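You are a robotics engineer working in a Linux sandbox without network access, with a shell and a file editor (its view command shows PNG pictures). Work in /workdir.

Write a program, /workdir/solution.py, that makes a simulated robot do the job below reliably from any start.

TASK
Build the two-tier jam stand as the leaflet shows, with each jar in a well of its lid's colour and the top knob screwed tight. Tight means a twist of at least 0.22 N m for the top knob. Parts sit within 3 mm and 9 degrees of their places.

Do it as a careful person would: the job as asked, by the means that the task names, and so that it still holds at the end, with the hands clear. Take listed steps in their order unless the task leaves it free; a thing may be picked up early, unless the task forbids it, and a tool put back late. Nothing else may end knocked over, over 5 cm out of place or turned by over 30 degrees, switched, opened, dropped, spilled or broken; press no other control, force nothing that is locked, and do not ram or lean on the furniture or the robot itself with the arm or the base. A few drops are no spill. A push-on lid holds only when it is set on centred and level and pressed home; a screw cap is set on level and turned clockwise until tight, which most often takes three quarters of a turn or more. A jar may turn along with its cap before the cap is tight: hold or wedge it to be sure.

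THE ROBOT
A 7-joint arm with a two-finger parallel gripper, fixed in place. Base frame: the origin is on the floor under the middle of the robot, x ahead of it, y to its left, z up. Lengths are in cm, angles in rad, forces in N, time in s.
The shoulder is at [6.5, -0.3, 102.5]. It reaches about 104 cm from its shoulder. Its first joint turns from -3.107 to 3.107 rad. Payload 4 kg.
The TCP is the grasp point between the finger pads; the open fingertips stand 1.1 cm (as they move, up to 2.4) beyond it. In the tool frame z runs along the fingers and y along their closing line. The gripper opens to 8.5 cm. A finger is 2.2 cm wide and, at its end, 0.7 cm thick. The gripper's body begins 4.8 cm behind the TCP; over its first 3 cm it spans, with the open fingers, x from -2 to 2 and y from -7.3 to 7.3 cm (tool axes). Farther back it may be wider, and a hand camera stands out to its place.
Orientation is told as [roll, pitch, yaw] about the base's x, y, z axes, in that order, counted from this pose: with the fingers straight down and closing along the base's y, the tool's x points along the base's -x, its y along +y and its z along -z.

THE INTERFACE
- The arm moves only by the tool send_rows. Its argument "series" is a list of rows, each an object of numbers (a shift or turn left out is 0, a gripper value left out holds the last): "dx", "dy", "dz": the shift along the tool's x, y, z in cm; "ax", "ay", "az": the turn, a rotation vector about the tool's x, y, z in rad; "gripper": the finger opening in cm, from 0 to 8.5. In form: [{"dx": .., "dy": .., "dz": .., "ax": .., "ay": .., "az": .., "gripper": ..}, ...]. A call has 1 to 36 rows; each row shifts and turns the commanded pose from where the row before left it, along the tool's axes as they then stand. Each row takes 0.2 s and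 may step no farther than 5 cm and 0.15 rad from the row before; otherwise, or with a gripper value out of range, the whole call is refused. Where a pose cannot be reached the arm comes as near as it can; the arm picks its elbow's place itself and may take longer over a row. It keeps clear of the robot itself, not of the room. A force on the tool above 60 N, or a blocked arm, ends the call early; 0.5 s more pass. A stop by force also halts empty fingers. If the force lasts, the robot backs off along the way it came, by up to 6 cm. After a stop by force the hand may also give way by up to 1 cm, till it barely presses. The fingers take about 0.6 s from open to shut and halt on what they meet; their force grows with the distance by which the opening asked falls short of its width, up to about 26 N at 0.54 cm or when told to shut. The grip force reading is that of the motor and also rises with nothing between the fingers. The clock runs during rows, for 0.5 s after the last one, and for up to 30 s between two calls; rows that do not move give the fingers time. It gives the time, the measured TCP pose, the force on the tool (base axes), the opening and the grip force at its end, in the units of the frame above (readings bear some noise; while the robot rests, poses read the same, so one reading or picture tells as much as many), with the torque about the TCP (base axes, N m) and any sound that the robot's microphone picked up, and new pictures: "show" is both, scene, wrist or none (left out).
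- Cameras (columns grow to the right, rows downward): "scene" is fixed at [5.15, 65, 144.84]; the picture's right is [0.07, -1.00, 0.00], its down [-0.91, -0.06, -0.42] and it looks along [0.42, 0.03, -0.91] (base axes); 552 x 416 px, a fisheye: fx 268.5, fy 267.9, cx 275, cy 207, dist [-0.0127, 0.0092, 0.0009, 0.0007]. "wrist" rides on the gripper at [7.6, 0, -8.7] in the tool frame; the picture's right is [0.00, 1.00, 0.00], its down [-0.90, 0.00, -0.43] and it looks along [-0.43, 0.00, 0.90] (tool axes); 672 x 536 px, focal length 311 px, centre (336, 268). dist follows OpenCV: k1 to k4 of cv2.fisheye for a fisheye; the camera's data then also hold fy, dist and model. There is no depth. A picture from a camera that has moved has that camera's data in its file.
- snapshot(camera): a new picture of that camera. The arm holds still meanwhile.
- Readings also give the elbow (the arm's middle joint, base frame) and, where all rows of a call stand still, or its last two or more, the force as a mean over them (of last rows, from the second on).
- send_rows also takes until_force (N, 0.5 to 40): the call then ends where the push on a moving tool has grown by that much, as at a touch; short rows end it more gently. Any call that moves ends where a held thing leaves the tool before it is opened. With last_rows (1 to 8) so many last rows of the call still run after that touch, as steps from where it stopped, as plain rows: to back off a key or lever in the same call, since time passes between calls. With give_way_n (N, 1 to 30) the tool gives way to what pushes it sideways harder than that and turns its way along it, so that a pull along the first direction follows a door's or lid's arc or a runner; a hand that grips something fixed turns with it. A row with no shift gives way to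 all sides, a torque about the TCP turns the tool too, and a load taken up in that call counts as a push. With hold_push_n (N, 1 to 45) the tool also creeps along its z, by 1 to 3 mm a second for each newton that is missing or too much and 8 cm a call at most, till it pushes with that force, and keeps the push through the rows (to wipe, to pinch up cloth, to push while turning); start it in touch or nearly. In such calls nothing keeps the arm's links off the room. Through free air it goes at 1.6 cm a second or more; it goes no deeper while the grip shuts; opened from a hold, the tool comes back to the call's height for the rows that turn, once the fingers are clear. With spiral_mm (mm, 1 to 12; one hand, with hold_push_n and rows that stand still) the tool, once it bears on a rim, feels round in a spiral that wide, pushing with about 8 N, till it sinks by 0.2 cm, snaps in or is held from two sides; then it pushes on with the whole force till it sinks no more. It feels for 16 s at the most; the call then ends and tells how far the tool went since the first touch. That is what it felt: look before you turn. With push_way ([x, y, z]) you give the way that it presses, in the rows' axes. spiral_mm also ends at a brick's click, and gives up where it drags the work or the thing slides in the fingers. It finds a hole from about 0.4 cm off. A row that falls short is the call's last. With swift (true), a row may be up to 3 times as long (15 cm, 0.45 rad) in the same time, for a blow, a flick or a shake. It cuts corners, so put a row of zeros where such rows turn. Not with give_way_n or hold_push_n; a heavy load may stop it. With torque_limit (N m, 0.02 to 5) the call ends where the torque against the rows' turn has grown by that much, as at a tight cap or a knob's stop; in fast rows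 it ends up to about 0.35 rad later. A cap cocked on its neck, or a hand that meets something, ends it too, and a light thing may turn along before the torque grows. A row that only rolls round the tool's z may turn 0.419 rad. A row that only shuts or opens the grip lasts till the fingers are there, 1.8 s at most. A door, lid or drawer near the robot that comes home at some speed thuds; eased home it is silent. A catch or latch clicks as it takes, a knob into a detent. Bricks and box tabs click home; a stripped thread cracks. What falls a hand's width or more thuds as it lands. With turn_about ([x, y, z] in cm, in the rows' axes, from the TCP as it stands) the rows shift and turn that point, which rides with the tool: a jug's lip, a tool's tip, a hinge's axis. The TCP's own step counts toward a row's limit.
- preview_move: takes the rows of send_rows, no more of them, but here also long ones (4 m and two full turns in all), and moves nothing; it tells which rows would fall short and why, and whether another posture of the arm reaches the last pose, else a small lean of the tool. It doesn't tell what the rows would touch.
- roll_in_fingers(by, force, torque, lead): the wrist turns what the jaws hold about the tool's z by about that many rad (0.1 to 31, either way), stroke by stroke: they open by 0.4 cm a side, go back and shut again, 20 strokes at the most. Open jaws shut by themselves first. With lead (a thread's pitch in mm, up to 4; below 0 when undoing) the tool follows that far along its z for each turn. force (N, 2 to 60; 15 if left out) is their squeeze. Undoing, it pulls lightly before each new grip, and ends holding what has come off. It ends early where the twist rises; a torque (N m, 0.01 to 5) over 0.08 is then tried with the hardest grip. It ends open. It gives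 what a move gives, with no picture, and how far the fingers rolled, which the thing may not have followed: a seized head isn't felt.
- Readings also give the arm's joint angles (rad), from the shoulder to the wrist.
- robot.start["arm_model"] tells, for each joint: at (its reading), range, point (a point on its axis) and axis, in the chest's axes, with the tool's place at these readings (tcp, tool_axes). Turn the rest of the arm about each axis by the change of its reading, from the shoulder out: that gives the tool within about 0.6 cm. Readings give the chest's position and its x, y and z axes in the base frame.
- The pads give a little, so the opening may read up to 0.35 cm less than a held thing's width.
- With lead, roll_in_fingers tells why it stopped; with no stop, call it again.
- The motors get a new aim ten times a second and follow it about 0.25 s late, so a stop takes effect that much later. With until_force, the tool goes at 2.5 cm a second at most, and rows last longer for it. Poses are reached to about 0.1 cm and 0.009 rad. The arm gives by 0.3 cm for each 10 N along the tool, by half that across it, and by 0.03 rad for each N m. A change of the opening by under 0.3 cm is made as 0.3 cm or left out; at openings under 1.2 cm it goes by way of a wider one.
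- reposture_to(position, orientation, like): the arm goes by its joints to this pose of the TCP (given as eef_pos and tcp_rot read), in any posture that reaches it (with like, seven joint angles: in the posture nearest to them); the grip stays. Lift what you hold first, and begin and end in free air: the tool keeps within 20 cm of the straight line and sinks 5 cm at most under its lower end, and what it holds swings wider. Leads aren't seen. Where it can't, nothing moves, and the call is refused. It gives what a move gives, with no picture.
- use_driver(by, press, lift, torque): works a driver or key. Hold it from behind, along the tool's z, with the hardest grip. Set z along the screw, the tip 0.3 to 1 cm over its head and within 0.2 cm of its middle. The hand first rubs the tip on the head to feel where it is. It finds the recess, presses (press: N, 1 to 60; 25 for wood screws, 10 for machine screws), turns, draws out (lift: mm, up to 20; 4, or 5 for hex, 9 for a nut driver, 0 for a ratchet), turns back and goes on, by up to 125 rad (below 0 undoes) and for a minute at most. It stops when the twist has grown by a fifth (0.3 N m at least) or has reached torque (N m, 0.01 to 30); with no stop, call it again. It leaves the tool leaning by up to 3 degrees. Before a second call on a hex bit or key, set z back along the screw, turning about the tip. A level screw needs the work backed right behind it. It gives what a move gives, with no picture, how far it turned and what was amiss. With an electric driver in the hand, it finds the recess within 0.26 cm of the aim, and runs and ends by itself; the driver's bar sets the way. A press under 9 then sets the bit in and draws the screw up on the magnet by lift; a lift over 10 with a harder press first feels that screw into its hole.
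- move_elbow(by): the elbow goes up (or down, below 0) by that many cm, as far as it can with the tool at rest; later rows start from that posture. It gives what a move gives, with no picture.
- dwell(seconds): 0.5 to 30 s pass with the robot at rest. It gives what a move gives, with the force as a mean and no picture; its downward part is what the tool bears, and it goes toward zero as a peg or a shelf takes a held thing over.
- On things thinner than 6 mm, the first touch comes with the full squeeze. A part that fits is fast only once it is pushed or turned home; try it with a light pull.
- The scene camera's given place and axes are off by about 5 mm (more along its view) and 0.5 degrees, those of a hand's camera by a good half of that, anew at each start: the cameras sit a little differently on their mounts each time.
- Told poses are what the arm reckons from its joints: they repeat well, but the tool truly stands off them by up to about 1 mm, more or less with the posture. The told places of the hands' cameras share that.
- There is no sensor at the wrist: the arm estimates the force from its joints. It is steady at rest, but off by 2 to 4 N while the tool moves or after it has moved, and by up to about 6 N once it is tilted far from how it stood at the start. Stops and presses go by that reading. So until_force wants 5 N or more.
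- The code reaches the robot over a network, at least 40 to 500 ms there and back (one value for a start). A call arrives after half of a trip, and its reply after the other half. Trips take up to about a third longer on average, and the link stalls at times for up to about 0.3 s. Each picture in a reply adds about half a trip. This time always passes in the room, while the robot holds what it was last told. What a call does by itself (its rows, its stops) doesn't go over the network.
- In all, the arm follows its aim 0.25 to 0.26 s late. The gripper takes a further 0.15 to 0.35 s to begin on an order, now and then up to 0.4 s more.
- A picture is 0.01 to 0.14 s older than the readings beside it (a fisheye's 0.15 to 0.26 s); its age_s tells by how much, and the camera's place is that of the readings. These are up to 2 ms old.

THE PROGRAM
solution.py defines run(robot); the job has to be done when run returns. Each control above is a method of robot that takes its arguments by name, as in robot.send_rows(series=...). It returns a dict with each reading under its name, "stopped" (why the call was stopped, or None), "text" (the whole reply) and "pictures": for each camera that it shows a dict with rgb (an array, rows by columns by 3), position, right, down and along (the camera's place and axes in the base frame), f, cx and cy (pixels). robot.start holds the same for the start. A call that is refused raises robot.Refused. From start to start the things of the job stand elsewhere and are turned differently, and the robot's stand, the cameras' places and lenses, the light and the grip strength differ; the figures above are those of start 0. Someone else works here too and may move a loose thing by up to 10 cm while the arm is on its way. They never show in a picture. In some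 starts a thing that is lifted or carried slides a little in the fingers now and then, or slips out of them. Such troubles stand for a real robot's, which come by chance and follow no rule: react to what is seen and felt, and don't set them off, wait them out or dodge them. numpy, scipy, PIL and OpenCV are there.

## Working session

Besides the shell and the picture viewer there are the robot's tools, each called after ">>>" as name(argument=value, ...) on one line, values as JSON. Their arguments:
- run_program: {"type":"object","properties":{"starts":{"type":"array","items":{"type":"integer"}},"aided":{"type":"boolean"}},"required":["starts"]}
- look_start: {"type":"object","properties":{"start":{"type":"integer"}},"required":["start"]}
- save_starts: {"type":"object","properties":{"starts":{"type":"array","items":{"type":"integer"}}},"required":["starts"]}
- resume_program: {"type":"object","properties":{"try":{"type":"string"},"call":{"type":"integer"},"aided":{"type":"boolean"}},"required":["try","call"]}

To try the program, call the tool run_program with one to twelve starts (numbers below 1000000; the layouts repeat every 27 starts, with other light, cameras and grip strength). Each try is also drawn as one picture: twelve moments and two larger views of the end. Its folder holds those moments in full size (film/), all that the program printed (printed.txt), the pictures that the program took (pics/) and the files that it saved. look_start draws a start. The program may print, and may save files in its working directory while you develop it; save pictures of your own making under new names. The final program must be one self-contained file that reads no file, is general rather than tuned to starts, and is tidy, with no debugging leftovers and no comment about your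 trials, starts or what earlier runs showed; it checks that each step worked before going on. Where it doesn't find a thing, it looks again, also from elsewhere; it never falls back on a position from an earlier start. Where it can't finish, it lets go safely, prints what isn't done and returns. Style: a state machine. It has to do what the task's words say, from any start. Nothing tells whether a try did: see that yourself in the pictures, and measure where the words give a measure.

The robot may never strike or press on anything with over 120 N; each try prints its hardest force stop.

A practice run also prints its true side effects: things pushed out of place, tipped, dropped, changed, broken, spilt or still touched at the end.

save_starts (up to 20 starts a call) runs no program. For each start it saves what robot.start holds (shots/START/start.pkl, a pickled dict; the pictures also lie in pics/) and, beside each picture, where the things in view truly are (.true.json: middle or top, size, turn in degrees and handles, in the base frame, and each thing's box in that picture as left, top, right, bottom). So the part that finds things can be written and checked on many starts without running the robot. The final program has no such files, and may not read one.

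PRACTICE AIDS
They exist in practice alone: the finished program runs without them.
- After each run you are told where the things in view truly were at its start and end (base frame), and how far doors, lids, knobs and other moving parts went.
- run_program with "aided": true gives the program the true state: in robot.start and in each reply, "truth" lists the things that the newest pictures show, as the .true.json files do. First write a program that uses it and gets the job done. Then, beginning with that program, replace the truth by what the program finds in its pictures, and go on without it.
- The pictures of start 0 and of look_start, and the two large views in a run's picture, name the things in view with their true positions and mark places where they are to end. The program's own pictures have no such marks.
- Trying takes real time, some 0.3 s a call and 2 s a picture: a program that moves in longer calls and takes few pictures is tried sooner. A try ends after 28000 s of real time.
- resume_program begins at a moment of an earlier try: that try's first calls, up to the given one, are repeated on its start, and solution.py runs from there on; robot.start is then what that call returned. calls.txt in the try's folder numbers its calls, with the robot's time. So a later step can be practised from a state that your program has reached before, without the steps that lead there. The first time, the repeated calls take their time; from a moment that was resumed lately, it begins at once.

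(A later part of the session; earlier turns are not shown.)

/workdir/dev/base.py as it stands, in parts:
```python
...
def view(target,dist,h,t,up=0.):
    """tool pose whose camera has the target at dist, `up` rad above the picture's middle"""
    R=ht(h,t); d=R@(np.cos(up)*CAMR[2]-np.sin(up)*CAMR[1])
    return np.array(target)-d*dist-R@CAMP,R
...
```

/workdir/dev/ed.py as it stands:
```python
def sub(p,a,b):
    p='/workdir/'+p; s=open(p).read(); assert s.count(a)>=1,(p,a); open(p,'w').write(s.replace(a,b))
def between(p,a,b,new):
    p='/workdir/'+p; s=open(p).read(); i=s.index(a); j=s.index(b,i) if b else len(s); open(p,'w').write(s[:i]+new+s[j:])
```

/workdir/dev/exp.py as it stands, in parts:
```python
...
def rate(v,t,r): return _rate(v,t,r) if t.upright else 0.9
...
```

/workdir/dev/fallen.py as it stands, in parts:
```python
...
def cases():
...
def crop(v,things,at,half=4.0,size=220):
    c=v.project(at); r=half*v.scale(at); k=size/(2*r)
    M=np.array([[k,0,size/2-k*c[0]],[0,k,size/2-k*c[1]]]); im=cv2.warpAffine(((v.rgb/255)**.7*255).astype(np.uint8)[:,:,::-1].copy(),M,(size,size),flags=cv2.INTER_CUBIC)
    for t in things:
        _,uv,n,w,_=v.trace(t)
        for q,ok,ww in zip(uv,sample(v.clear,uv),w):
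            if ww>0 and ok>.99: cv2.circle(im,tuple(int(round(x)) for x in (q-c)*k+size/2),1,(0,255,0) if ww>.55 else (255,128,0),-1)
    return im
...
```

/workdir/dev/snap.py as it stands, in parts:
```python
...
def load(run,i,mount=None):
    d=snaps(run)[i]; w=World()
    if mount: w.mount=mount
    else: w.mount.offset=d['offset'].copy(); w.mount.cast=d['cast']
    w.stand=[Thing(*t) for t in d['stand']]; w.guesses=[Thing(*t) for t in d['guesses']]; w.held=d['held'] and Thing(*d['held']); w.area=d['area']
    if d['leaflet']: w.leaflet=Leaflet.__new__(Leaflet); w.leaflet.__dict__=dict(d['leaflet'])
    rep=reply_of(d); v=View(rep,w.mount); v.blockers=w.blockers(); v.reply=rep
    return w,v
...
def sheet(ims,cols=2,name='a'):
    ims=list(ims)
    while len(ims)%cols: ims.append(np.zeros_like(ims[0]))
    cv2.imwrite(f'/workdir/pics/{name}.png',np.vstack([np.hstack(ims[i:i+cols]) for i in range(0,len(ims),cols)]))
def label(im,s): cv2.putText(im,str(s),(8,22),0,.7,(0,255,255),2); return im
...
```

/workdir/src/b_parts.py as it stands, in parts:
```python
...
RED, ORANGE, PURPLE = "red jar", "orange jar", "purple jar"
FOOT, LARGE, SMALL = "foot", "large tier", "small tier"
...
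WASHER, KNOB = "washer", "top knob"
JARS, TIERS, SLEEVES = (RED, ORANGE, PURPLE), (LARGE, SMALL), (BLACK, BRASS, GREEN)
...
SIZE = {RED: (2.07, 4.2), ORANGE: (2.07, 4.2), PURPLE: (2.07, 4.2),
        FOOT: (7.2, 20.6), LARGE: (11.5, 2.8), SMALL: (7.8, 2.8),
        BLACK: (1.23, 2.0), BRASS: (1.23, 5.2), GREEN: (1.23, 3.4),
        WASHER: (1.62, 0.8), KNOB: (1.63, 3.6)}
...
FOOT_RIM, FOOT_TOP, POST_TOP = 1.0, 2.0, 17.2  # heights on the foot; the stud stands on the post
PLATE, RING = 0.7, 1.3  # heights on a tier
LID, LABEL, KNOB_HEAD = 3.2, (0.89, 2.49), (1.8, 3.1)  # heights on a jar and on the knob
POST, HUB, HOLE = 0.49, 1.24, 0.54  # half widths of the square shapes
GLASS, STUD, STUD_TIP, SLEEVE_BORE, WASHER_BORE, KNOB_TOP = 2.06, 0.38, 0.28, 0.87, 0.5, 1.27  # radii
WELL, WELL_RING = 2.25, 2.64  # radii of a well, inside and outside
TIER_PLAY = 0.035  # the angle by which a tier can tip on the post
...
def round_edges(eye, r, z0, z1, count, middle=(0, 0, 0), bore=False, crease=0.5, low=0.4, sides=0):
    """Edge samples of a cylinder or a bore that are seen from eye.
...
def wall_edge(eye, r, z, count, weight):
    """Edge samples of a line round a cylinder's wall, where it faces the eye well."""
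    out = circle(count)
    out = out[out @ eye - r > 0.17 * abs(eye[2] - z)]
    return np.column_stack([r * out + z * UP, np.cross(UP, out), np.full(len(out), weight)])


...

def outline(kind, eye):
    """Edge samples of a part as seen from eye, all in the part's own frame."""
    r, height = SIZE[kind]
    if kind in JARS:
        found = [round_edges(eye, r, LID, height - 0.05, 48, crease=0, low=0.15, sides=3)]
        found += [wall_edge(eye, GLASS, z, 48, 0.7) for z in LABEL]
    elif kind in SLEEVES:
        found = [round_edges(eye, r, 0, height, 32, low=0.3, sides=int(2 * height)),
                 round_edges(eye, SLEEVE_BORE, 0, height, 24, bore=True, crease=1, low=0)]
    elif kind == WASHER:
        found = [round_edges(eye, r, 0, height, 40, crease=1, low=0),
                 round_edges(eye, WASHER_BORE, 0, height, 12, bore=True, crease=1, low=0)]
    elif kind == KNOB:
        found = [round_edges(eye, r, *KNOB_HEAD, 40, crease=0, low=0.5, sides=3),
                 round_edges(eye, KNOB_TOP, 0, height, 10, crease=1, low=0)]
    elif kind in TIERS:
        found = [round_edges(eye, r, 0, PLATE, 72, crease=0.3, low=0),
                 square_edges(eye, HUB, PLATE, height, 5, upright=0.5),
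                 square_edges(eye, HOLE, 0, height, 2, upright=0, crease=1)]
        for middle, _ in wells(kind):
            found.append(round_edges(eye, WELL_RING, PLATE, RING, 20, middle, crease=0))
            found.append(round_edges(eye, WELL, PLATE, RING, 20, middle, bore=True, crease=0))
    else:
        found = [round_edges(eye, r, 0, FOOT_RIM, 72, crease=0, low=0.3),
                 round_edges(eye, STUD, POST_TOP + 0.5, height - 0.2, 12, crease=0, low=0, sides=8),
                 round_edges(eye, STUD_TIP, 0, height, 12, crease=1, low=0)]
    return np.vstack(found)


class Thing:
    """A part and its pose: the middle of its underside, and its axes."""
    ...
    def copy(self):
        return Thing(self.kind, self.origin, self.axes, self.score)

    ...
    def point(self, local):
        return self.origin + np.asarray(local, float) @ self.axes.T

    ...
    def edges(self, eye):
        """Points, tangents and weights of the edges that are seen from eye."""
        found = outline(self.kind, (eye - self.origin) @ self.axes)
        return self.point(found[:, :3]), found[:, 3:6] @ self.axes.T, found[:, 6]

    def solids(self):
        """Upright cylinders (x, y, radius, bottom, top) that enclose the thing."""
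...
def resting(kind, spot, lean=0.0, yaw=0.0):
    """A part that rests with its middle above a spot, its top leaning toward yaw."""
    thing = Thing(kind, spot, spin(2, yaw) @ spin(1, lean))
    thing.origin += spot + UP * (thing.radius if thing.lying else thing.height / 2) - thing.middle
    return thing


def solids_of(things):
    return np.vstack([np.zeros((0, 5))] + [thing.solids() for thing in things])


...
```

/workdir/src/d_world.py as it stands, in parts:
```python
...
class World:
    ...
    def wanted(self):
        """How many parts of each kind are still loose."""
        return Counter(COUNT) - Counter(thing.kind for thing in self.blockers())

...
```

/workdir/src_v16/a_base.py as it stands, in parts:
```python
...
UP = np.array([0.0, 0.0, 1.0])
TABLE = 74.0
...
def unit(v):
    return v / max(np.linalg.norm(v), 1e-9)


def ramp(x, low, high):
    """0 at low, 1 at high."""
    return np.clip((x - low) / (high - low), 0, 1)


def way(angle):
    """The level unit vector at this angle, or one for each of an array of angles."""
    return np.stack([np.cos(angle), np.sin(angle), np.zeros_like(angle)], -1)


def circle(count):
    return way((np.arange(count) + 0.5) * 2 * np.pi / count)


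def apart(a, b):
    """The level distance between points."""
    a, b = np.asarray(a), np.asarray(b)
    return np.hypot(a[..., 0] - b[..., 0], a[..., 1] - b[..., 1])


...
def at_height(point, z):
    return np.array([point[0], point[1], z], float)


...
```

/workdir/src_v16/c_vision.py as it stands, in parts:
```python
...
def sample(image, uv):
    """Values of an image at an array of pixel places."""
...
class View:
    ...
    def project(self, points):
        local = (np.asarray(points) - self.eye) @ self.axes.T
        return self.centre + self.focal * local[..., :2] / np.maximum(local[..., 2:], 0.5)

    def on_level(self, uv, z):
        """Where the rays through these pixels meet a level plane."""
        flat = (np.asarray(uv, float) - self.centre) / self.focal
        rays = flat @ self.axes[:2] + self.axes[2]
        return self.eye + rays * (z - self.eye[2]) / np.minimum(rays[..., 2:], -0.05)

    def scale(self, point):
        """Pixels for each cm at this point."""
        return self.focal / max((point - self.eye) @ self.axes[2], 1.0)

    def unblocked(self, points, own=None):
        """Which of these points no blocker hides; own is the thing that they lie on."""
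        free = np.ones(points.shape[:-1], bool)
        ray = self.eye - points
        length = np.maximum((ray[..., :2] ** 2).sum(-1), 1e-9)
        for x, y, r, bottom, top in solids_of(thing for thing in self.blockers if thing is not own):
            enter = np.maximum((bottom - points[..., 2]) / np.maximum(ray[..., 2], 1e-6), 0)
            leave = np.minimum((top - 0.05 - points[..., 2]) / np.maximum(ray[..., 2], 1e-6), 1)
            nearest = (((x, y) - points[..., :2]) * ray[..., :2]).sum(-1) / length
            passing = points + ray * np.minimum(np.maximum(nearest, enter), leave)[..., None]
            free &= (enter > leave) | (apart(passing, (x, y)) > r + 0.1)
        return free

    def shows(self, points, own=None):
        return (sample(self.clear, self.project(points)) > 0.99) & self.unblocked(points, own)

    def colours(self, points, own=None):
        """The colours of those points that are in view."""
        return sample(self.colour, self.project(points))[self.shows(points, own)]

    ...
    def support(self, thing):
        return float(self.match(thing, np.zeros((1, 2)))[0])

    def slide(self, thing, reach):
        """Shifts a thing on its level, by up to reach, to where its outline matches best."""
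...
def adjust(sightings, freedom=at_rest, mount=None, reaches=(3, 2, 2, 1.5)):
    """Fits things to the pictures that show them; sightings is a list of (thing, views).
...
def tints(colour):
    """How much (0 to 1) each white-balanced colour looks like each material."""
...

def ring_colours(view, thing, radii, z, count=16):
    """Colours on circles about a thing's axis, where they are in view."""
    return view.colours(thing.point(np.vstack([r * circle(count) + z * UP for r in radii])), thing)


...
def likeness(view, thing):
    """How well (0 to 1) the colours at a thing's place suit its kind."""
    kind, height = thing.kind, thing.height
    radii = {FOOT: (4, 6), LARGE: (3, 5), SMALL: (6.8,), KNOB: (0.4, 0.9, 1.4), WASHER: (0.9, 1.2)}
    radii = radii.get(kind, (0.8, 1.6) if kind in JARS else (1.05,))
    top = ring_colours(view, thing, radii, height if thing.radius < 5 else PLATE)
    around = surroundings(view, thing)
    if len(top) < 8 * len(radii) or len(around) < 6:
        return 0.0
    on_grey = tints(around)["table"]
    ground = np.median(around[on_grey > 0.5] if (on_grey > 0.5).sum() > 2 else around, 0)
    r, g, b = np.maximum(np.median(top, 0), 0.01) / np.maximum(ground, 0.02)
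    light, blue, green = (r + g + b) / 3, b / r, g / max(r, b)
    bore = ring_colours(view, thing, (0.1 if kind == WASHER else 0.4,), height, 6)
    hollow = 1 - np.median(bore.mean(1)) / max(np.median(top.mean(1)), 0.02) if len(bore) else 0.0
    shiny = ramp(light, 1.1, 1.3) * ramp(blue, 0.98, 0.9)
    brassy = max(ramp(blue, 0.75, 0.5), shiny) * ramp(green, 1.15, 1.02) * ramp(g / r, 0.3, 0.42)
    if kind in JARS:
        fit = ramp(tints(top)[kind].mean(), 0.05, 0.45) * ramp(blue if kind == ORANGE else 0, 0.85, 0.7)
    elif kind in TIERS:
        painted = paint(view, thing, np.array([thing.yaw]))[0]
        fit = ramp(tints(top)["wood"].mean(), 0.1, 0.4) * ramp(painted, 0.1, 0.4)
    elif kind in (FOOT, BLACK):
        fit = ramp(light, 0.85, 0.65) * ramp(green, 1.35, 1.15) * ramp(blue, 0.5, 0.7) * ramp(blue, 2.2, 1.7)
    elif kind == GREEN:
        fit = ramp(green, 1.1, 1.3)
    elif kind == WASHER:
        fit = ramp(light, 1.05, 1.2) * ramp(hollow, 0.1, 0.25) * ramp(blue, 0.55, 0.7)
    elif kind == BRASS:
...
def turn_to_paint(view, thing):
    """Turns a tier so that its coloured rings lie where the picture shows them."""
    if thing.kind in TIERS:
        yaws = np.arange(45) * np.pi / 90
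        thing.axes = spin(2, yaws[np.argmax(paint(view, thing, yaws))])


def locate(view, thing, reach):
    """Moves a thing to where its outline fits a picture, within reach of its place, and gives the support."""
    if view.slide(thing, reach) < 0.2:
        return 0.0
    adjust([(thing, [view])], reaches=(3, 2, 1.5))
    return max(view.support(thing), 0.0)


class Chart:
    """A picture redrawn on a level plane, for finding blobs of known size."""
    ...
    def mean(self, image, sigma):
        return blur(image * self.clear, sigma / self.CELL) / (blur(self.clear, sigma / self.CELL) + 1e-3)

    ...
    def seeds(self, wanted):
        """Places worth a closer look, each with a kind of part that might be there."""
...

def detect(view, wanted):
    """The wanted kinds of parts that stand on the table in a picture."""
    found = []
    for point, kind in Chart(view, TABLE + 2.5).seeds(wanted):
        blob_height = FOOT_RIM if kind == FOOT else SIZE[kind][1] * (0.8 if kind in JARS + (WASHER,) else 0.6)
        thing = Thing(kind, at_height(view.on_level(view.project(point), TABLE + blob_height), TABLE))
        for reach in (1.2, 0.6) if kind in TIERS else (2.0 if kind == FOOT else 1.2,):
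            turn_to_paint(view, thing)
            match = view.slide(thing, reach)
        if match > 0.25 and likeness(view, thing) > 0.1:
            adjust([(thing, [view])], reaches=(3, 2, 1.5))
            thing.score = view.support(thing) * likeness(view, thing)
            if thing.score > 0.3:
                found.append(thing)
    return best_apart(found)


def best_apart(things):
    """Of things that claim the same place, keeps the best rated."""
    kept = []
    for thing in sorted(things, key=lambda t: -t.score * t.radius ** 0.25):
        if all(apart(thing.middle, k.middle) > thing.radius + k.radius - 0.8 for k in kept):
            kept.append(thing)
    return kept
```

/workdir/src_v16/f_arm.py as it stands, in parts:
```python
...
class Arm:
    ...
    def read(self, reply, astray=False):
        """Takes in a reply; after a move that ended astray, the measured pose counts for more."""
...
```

View /workdir/pics/a.png

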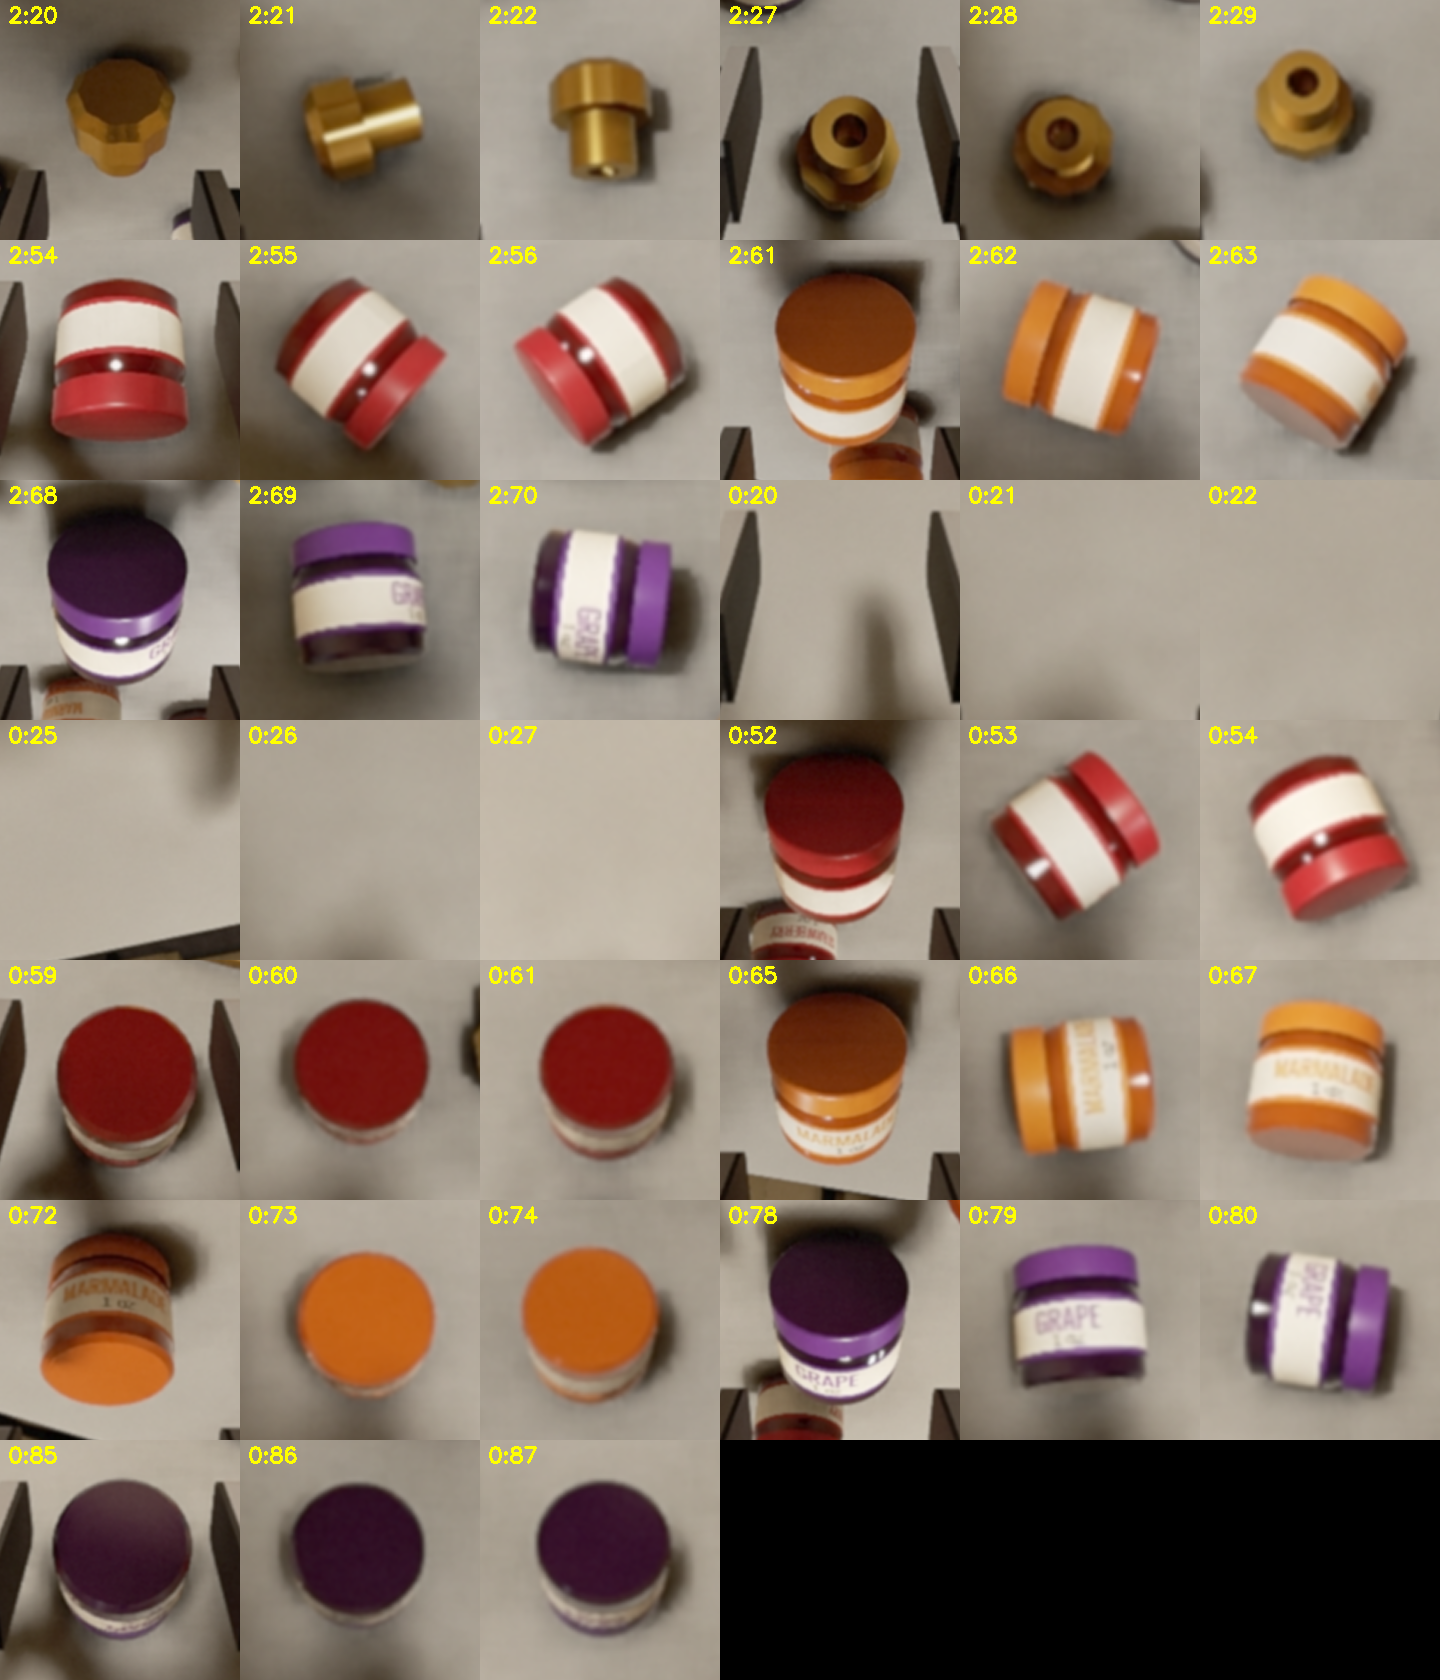

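```bash
cd /workdir && cp -r src src_v17 && cat > /tmp/e1.py <<'EOF'
exec(open('/workdir/dev/ed.py').read())
sub('src/b_parts.py','''def outline(kind, eye):
    """Edge samples of a part as seen from eye, all in the part's own frame."""
    r, height = SIZE[kind]
    if kind in JARS:
        found = [round_edges(eye, r, LID, height - 0.05, 48, crease=0, low=0.15, sides=3)]
        found += [wall_edge(eye, GLASS, z, 48, 0.7) for z in LABEL]
''','''def passes(points, eye, solids):
    """Whether the lines from these points to an eye pass by upright cylinders (x, y, radius, bottom, top)."""
    free, ray = np.ones(points.shape[:-1], bool), eye - points + 1e-9
    for x, y, r, bottom, top in solids:
        enter, leave = np.sort([(z - points[..., 2]) / ray[..., 2] for z in (bottom, top)], 0)
        enter, leave = np.maximum(enter, 0), np.minimum(leave, 1)
        nearest = (((x, y) - points[..., :2]) * ray[..., :2]).sum(-1) / (ray[..., :2] ** 2).sum(-1)
        passing = points + ray * np.minimum(np.maximum(nearest, enter), leave)[..., None]
        free &= (enter > leave) | (apart(passing, (x, y)) > r)
    return free


def outline(kind, eye, upright):
    """Edge samples of a part as seen from eye, all in the part's own frame."""
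    (r, height), body = SIZE[kind], []
    if kind in JARS:
        found = [round_edges(eye, r, LID, height - 0.05, 48, crease=0, low=0.15 if eye[2] > height else 1, sides=3)]
        found += [wall_edge(eye, GLASS, z, 48, 0.7) for z in LABEL]
        if not upright:
            body = [(0, 0, GLASS - 0.05, 0.3, height - 0.1)]
            found += [round_edges(eye, JAR_BASE, 0, LID, 48, crease=0, low=0.7),
                      round_edges(eye, GLASS, 0.4, 2.6, 0, sides=6)]
''')
sub('src/b_parts.py','''        found = [round_edges(eye, r, 0, height, 32, low=0.3, sides=int(2 * height)),
''','''        found = [round_edges(eye, r, 0, height, 32, low=0.3 if upright else 0.8, sides=int(2 * height)),
''')
sub('src/b_parts.py','''        found = [round_edges(eye, r, *KNOB_HEAD, 40, crease=0, low=0.5, sides=3),
                 round_edges(eye, KNOB_TOP, 0, height, 10, crease=1, low=0)]
''','''        neck, shoulder = KNOB_HEAD
        body = [(0, 0, r - 0.05, neck + 0.05, shoulder - 0.05), (0, 0, KNOB_STEM - 0.05, 0.05, shoulder)]
        found = [round_edges(eye, r, neck, shoulder, 40, crease=0, low=0.5, sides=3),
                 round_edges(eye, KNOB_TOP, neck + 0.5, height, 10, crease=1, low=1),
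                 round_edges(eye, KNOB_STEM, 0, neck + 0.5, 24, low=0.3 if upright else 0.8, sides=6),
                 round_edges(eye, WASHER_BORE, 0, neck, 12, bore=True, crease=1, low=0)]
''')
sub('src/b_parts.py','''                 round_edges(eye, STUD_TIP, 0, height, 12, crease=1, low=0)]
    return np.vstack(found)
''','''                 round_edges(eye, STUD_TIP, 0, height, 12, crease=1, low=0)]
    found = np.vstack(found)
    return found[passes(found[:, :3], eye, body)]
''')
sub('src/b_parts.py','''GLASS, STUD, STUD_TIP, SLEEVE_BORE, WASHER_BORE, KNOB_TOP = 2.06, 0.38, 0.28, 0.87, 0.5, 1.27  # radii
''','''GLASS, JAR_BASE, KNOB_TOP, KNOB_STEM = 2.06, 1.93, 1.27, 1.08  # radii
STUD, STUD_TIP, SLEEVE_BORE, WASHER_BORE = 0.38, 0.28, 0.87, 0.5
''')
sub('src/b_parts.py','(eye - self.origin) @ self.axes)\n        return self.point(found[:, :3]), found[:, 3:6] @ self.axes.T, found[:, 6]\n\n    def solids','(eye - self.origin) @ self.axes, self.upright)\n        return self.point(found[:, :3]), found[:, 3:6] @ self.axes.T, found[:, 6]\n\n    def solids')
between('src/c_vision.py','''        free = np.ones(points.shape[:-1], bool)
        ray = self.eye - points''','''
    def shows(''','''        solids = solids_of(thing for thing in self.blockers if thing is not own)
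        return passes(points, self.eye, solids + [0, 0, 0.1, 0, -0.05])
''')
sub('src/a_base.py','return way((np.arange(count) + 0.5) * 2 * np.pi / count)','return way((np.arange(count) + 0.5) * 2 * np.pi / max(count, 1))')
EOF
cat dev/ed.py; python /tmp/e1.py && grep -n -A8 "def unblocked" src/c_vision.py && cat > dev/t_fall.py <<'EOF'
exec(open('/workdir/dev/fallen.py').read().split("if __name__=='__main__':\n    ims")[0])
ims=[]
for run,t,pics in cases():
    if t.kind in eval(sys.argv[1]) and not (t.kind==KNOB and run[-1]=='0'):
        for i in pics[:3]:
            w,v=load(run,i); p=t.copy(); s=locate(v,p,0.8); ims.append(label(crop(v,[p],t.middle,size=240),f'{run[-1]}:{i} {s:.2f}'))
sheet(ims,6)
EOF
python dev/t_fall.py "(KNOB,)+JARS+SLEEVES"
```

```text
def sub(p,a,b):
    p='/workdir/'+p; s=open(p).read(); assert s.count(a)>=1,(p,a); open(p,'w').write(s.replace(a,b))
def between(p,a,b,new):
    p='/workdir/'+p; s=open(p).read(); i=s.index(a); j=s.index(b,i) if b else len(s); open(p,'w').write(s[:i]+new+s[j:])
87:    def unblocked(self, points, own=None):
88-        """Which of these points no blocker hides; own is the thing that they lie on."""
89-        solids = solids_of(thing for thing in self.blockers if thing is not own)
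90-        return passes(points, self.eye, solids + [0, 0, 0.1, 0, -0.05])
91-
92-    def shows(self, points, own=None):
93-        return (sample(self.clear, self.project(points)) > 0.99) & self.unblocked(points, own)
94-
95-    def colours(self, points, own=None):
```

View /workdir/pics/a.png

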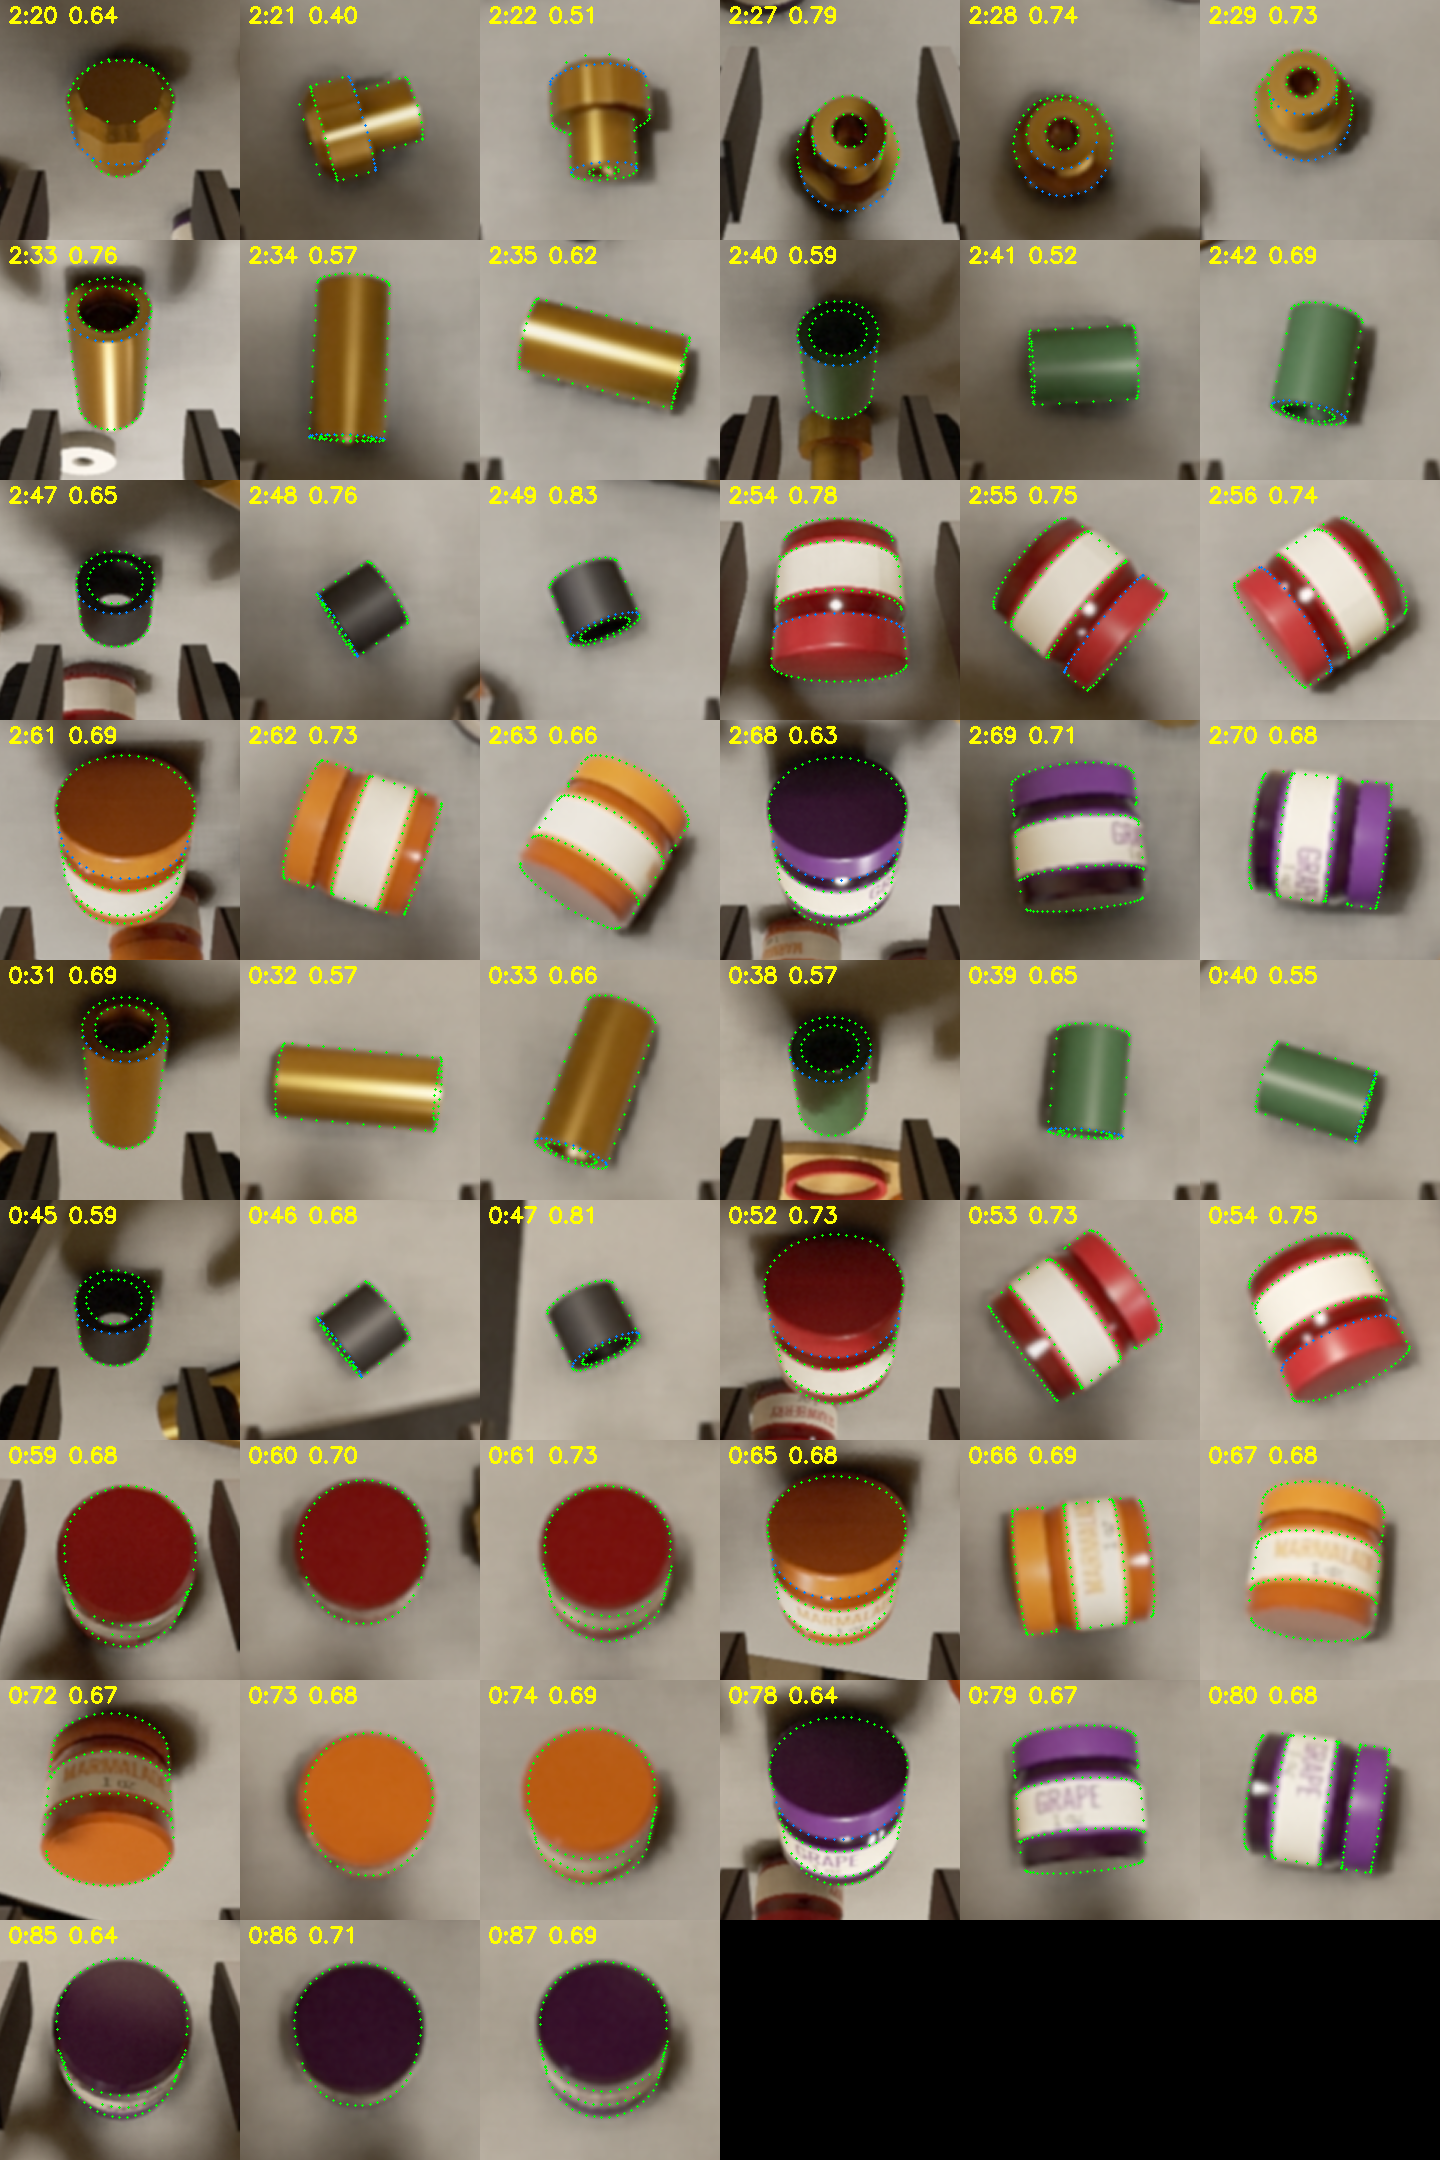

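```bash
cd /workdir && cat > /tmp/e2.py <<'EOF'
exec(open('/workdir/dev/ed.py').read())
sub('src/b_parts.py','2.06, 1.93, 1.27, 1.08','2.06, 1.98, 1.27, 1.08')
sub('src/b_parts.py','neck + 0.5, height, 10, crease=1, low=1)','neck + 0.5, height, 10 if eye[2] > height + 3 else 24, crease=1, low=1)')
sub('src/b_parts.py','neck, shoulder, 40, crease=0, low=0.5, sides=3)','neck, shoulder, 40, crease=0, low=0.5, sides=3 if upright else 6)')
between('src/c_vision.py','def ring_colours(','    on_grey = tints(around)','''def ring_colours(view, thing, radii, heights, count=16):
    """Colours on circles about a thing's axis, where they are in view."""
    return view.colours(thing.point(np.vstack([r * circle(count) + z * UP for r in radii for z in heights])), thing)


def surroundings(view, thing):
    """Colours just outside a thing's silhouette."""
    heights = -0.9 * thing.lying, FOOT_RIM if thing.kind == FOOT else thing.height + 0.9 * thing.lying
    ends = view.project(thing.point(np.outer(heights, UP)))
    rims = thing.point([(thing.radius + 0.9) * circle(20) + z * UP for z in heights])
    outward = (view.project(rims) - ends[:, None]) @ (ends[1] - ends[0]) * [[-1], [1]] >= 0
    return view.colours(rims[outward], thing)


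def right_way_up(view, jar):
    """How much more of a jar's colour shows at its neck than on its label; below 0 if its ends are swapped."""
    eye = (view.eye - jar.origin) @ jar.axes
    points = jar.point(GLASS * unit(eye * [1, 1, 0]) + np.outer((2.85, 1.3), UP))
    if apart(eye, (0, 0)) < GLASS or apart(*view.project(points)) < 3 or not view.shows(points, jar).all():
        return 0.0
    across = np.linspace(-0.6, 0.6, 7)[:, None] * unit(np.cross(jar.axes[:, 2], view.eye - jar.origin))
    neck, label = tints(sample(view.colour, view.project(points[:, None] + across)))[jar.kind].mean(1)
    return float(neck - label)


def likeness(view, thing):
    """How well (0 to 1) the colours at a thing's place suit its kind."""
    kind, height = thing.kind, thing.height
    radii = {FOOT: (4, 6), LARGE: (3, 5), SMALL: (6.8,), KNOB: (0.4, 0.9, 1.4), WASHER: (0.9, 1.2)}
    radii = radii.get(kind, (0.8, 1.6) if kind in JARS else (1.05,))
    if thing.upright:
        top = ring_colours(view, thing, radii, [height if thing.radius < 5 else PLATE])
    else:
        top = ring_colours(view, thing, [0.55 * thing.radius], height * np.array([0.1, 0.5, 0.9]))
    around = surroundings(view, thing)
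    if len(top) < 8 * len(radii) or len(around) < 6:
        return 0.0
''')
sub('src/c_vision.py','''(0.1 if kind == WASHER else 0.4,), height, 6)
    hollow = 1 - np.median(bore.mean(1)) / max(np.median(top.mean(1)), 0.02) if len(bore) else 0.0
''','''[0.1 if kind == WASHER else 0.4], [height], 6)
    hollow = 1 - np.median(bore.mean(1)) / max(np.median(top.mean(1)), 0.02) if len(bore) else 0.0
    hollow = max(hollow, thing.lying)
''')
sub('src/c_vision.py','''ramp(blue if kind == ORANGE else 0, 0.85, 0.7)
''','''ramp(blue if kind == ORANGE else 0, 0.85, 0.7)
        fit *= ramp(right_way_up(view, thing), -0.25, -0.05)
''')
between('src/c_vision.py','def detect(','def best_apart','''def standing_at(view, kind, uv):
    """The standing part of this kind that a blob in a picture may be, as a list."""
    blob_height = FOOT_RIM if kind == FOOT else SIZE[kind][1] * (0.8 if kind in JARS + (WASHER,) else 0.6)
    thing = Thing(kind, at_height(view.on_level(uv, TABLE + blob_height), TABLE))
    for reach in (1.2, 0.6) if kind in TIERS else (2.0 if kind == FOOT else 1.2,):
        turn_to_paint(view, thing)
        match = view.slide(thing, reach)
    if match < 0.25 or likeness(view, thing) < 0.1:
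        return []
    adjust([(thing, [view])], reaches=(3, 2, 1.5))
    return [thing]


def fallen_at(view, kind, uv):
    """The lying or upturned parts of this kind that a blob in a picture may be."""
    spot, two_ended = at_height(view.on_level(uv, TABLE + SIZE[kind][0]), TABLE), kind in JARS + (KNOB,)
    things = [resting(kind, spot, np.pi / 2, k * np.pi / 12) for k in range(24 if two_ended else 12)]
    if max(likeness(view, thing) for thing in things[:12:4]) < 0.1:
        return []
    things += [resting(kind, spot, np.pi)] * two_ended
    things = sorted(things, key=lambda thing: -view.slide(thing, thing.radius))[:4]
    for thing in things:
        adjust([(thing, [view])], reaches=(5, 3, 2, 1.5))
    return things


def detect(view, wanted, fallen=()):
    """The parts on the table in a picture: standing ones of the wanted kinds, and fallen ones of some of these."""
    found = []
    for point, kind in Chart(view, TABLE + 2.5).seeds(wanted):
        found += standing_at(view, kind, view.project(point))
        if kind in fallen and SIZE[kind][0] < 5 and view.scale(point) > 5:
            found += fallen_at(view, kind, view.project(point))
    for thing in found:
        thing.score = view.support(thing) * likeness(view, thing)
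    return best_apart([thing for thing in found if thing.score > 0.3])


''')
EOF
python /tmp/e2.py && cat > dev/t_fall2.py <<'EOF'
exec(open('/workdir/dev/fallen.py').read().split("if __name__=='__main__':\n    ims")[0])
def d(t): return f'{t.kind[:6]}/{np.degrees(t.lean):.0f} {t.score:.2f}'
for run,t,pics in cases():
    if t.kind in eval(sys.argv[1]) and not (t.kind==KNOB and run[-1]=='0'):
        print(run[-1],t.kind,round(np.degrees(t.lean)))
        for i in pics[:4]:
            w,v=load(run,i); t0=time.time(); F=detect(v,w.wanted(),[t.kind]); dt=time.time()-t0
            here=[f for f in F if apart(f.middle,t.middle)<2.5]
            up=resting(t.kind,at_height(t.middle,TABLE)); up.score=rate(v,up,1.5)
            print('   ',i,f'{dt:.1f}s',[d(f)+f' e{apart(f.middle,t.middle):.2f} a{np.degrees(np.arccos(np.clip(f.axes[:,2]@t.axes[:,2],-1,1))):.0f}' for f in here],'as upright %.2f'%up.score,'other fallen',[d(f) for f in F if f not in here and not f.upright])
EOF
python dev/t_fall2.py "(KNOB,)+JARS+SLEEVES"
```

```text
2 top knob 90
    20 8.4s ['top kn/90 0.65 e0.12 a0'] as upright 0.08 other fallen ['top kn/90 0.37', 'top kn/90 0.32']
    21 4.4s ['top kn/90 0.42 e0.11 a0'] as upright 0.20 other fallen ['top kn/90 0.41', 'top kn/90 0.40']
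    22 5.5s ['top kn/90 0.53 e0.02 a1'] as upright 0.50 other fallen ['top kn/90 0.36']
    23 4.3s ['top kn/90 0.45 e0.08 a1'] as upright 0.33 other fallen ['top kn/90 0.47']
2 top knob 180
    27 3.2s ['top kn/180 0.80 e1.00 a0'] as upright 0.53 other fallen []
    28 3.4s ['top kn/180 0.74 e0.97 a0'] as upright 0.54 other fallen ['top kn/90 0.40', 'top kn/90 0.31']
    29 5.3s ['top kn/180 0.73 e0.84 a0'] as upright 0.51 other fallen ['top kn/90 0.38', 'top kn/90 0.36']
2 brass sleeve 90
    33 2.0s ['brass /90 0.33 e0.73 a177'] as upright 0.13 other fallen ['brass /90 0.57', 'brass /90 0.48']
    34 2.7s ['brass /90 0.57 e0.34 a1'] as upright 0.14 other fallen ['brass /90 0.32']
    35 2.2s ['brass /90 0.42 e0.63 a177'] as upright 0.00 other fallen []
    36 2.7s ['brass /90 0.65 e0.29 a0'] as upright 0.00 other fallen ['brass /90 0.51', 'brass /90 0.50', 'brass /90 0.42', 'brass /90 0.36', 'brass /90 0.32']
2 green sleeve 90
    40 1.9s ['green /90 0.33 e0.25 a1'] as upright 0.00 other fallen []
    41 1.2s ['green /90 0.52 e0.18 a1'] as upright 0.00 other fallen []
    42 1.2s ['green /90 0.69 e0.18 a1'] as upright 0.28 other fallen []
    43 1.1s ['green /90 0.69 e0.18 a3'] as upright 0.11 other fallen []
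2 black sleeve 90
    47 1.7s ['black /90 0.39 e0.51 a101'] as upright 0.25 other fallen []
    48 1.9s ['black /90 0.76 e0.29 a0'] as upright 0.30 other fallen ['black /90 0.58', 'black /90 0.50', 'black /90 0.36', 'black /90 0.35']
    49 1.2s ['black /90 0.83 e0.22 a1'] as upright 0.41 other fallen ['black /90 0.50']
    50 1.7s ['black /90 0.68 e0.26 a0'] as upright 0.37 other fallen ['black /90 0.54', 'black /90 0.42', 'black /90 0.42', 'black /90 0.37', 'black /90 0.35', 'black /90 0.32', 'black /90 0.30']
2 red jar 90
    54 3.0s ['red ja/90 0.76 e0.06 a1'] as upright 0.42 other fallen []
    55 2.2s ['red ja/90 0.74 e0.11 a1'] as upright 0.39 other fallen []
    56 2.6s ['red ja/90 0.73 e0.04 a1'] as upright 0.42 other fallen []
    57 1.5s ['red ja/90 0.71 e0.03 a1'] as upright 0.52 other fallen []
2 orange jar 90
    61 2.1s ['orange/90 0.67 e0.39 a2'] as upright 0.21 other fallen []
    62 3.0s ['orange/90 0.72 e0.08 a0'] as upright 0.20 other fallen []
    63 2.0s ['orange/90 0.65 e0.15 a1'] as upright 0.36 other fallen ['orange/180 0.55']
    64 2.3s ['orange/90 0.67 e0.11 a0'] as upright 0.43 other fallen ['orange/90 0.37']
2 purple jar 90
    68 4.3s ['purple/90 0.49 e1.52 a4'] as upright 0.35 other fallen []
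    69 2.1s ['purple/90 0.45 e0.06 a0'] as upright 0.21 other fallen []
    70 2.6s ['purple/90 0.66 e0.05 a0'] as upright 0.50 other fallen ['purple/180 0.72']
    71 2.1s ['purple/90 0.73 e0.08 a0'] as upright 0.33 other fallen []
0 brass sleeve 90
    31 3.2s [] as upright 0.00 other fallen []
    32 3.0s ['brass /90 0.57 e0.24 a180'] as upright 0.00 other fallen ['brass /90 0.47']
    33 3.2s ['brass /90 0.38 e1.91 a91'] as upright 0.16 other fallen ['brass /90 0.37']
    34 2.5s ['brass /90 0.63 e0.22 a180'] as upright 0.12 other fallen ['brass /90 0.55', 'brass /90 0.45', 'brass /90 0.37']
0 green sleeve 90
    38 1.4s ['green /90 0.31 e1.64 a96'] as upright 0.18 other fallen []
    39 1.1s ['green /90 0.65 e0.30 a178'] as upright 0.22 other fallen []
    40 1.0s ['green /90 0.55 e0.42 a179'] as upright 0.24 other fallen []
    41 0.9s ['green /90 0.47 e0.34 a178'] as upright 0.26 other fallen []
0 black sleeve 90
    45 2.5s ['black /0 0.37 e0.52 a90'] as upright 0.36 other fallen ['black /90 0.41']
    46 1.8s ['black /90 0.69 e0.32 a1'] as upright 0.37 other fallen ['black /90 0.73', 'black /90 0.50', 'black /90 0.49', 'black /90 0.49', 'black /90 0.45', 'black /90 0.45', 'black /90 0.42', 'black /90 0.41', 'black /90 0.32']
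    47 1.5s ['black /90 0.80 e0.31 a1'] as upright 0.40 other fallen ['black /90 0.44', 'black /90 0.43', 'black /90 0.41']
    48 1.5s ['top kn/0 0.55 e0.84 a90'] as upright 0.18 other fallen ['black /90 0.73', 'black /90 0.53', 'black /90 0.50', 'black /90 0.35', 'black /90 0.31']
0 red jar 90
    52 2.6s ['red ja/90 0.68 e0.28 a2'] as upright 0.24 other fallen []
    53 1.5s ['red ja/90 0.72 e0.23 a0'] as upright 0.34 other fallen []
    54 1.4s ['red ja/90 0.75 e0.20 a1'] as upright 0.49 other fallen []
    55 1.7s ['red ja/90 0.63 e0.16 a0'] as upright 0.41 other fallen []
0 red jar 180
    59 3.2s ['red ja/180 0.74 e0.38 a0'] as upright 0.42 other fallen []
    60 2.7s ['red ja/0 0.88 e0.09 a180'] as upright 0.88 other fallen ['red ja/90 0.68']
    61 2.7s ['red ja/180 0.74 e0.32 a0'] as upright 0.41 other fallen []
0 orange jar 90
    65 4.1s ['orange/90 0.71 e0.24 a1'] as upright 0.08 other fallen []
    66 3.1s ['orange/90 0.69 e0.19 a0'] as upright 0.37 other fallen ['orange/90 0.33']
    67 3.1s ['orange/90 0.70 e0.20 a1'] as upright 0.43 other fallen ['orange/90 0.31']
    68 2.1s ['orange/90 0.69 e0.13 a0'] as upright 0.45 other fallen ['orange/90 0.51']
0 orange jar 180
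    72 3.0s ['orange/0 0.69 e0.45 a180'] as upright 0.68 other fallen ['orange/90 0.34', 'orange/90 0.33']
    73 3.5s ['orange/0 0.86 e0.40 a180'] as upright 0.86 other fallen []
    74 3.3s ['orange/180 0.72 e0.44 a0'] as upright 0.37 other fallen []
0 purple jar 90
    78 2.2s ['purple/90 0.63 e0.24 a1'] as upright 0.23 other fallen []
    79 2.6s ['purple/90 0.67 e0.11 a0'] as upright 0.43 other fallen []
    80 2.9s ['purple/90 0.68 e0.09 a0'] as upright 0.48 other fallen ['purple/90 0.60']
    81 2.5s ['purple/90 0.46 e0.12 a0'] as upright 0.20 other fallen []
0 purple jar 180
    85 3.9s ['purple/180 0.66 e0.07 a0'] as upright 0.40 other fallen []
    86 2.6s ['purple/0 0.84 e0.12 a180'] as upright 0.84 other fallen []
    87 3.4s ['purple/180 0.70 e0.13 a0'] as upright 0.38 other fallen ['purple/90 0.65']
```

```bash
cd /workdir && cat > dev/t_fall3.py <<'EOF'
exec(open('/workdir/dev/fallen.py').read().split("if __name__=='__main__':\n    ims")[0])
ims=[]
for run,t,pics in cases():
    if t.kind in eval(sys.argv[1]):
        for i in pics[:4]:
            w,v=load(run,i); F=detect(v,w.wanted(),[t.kind])
            for f in F:
                if apart(f.middle,t.middle)>2.5 and not f.upright and f.score>float(sys.argv[2]): ims.append((f.score,label(crop(v,[f],f.middle,5,200),f'{run[-1]}:{i} {f.kind[:5]} {f.score:.2f}')))
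print(len(ims))
sheet([im for s,im in sorted(ims,key=lambda x:-x[0])[:28]],7)
EOF
python dev/t_fall3.py "(KNOB,)+JARS+SLEEVES" 0.4
```

```text
44
```

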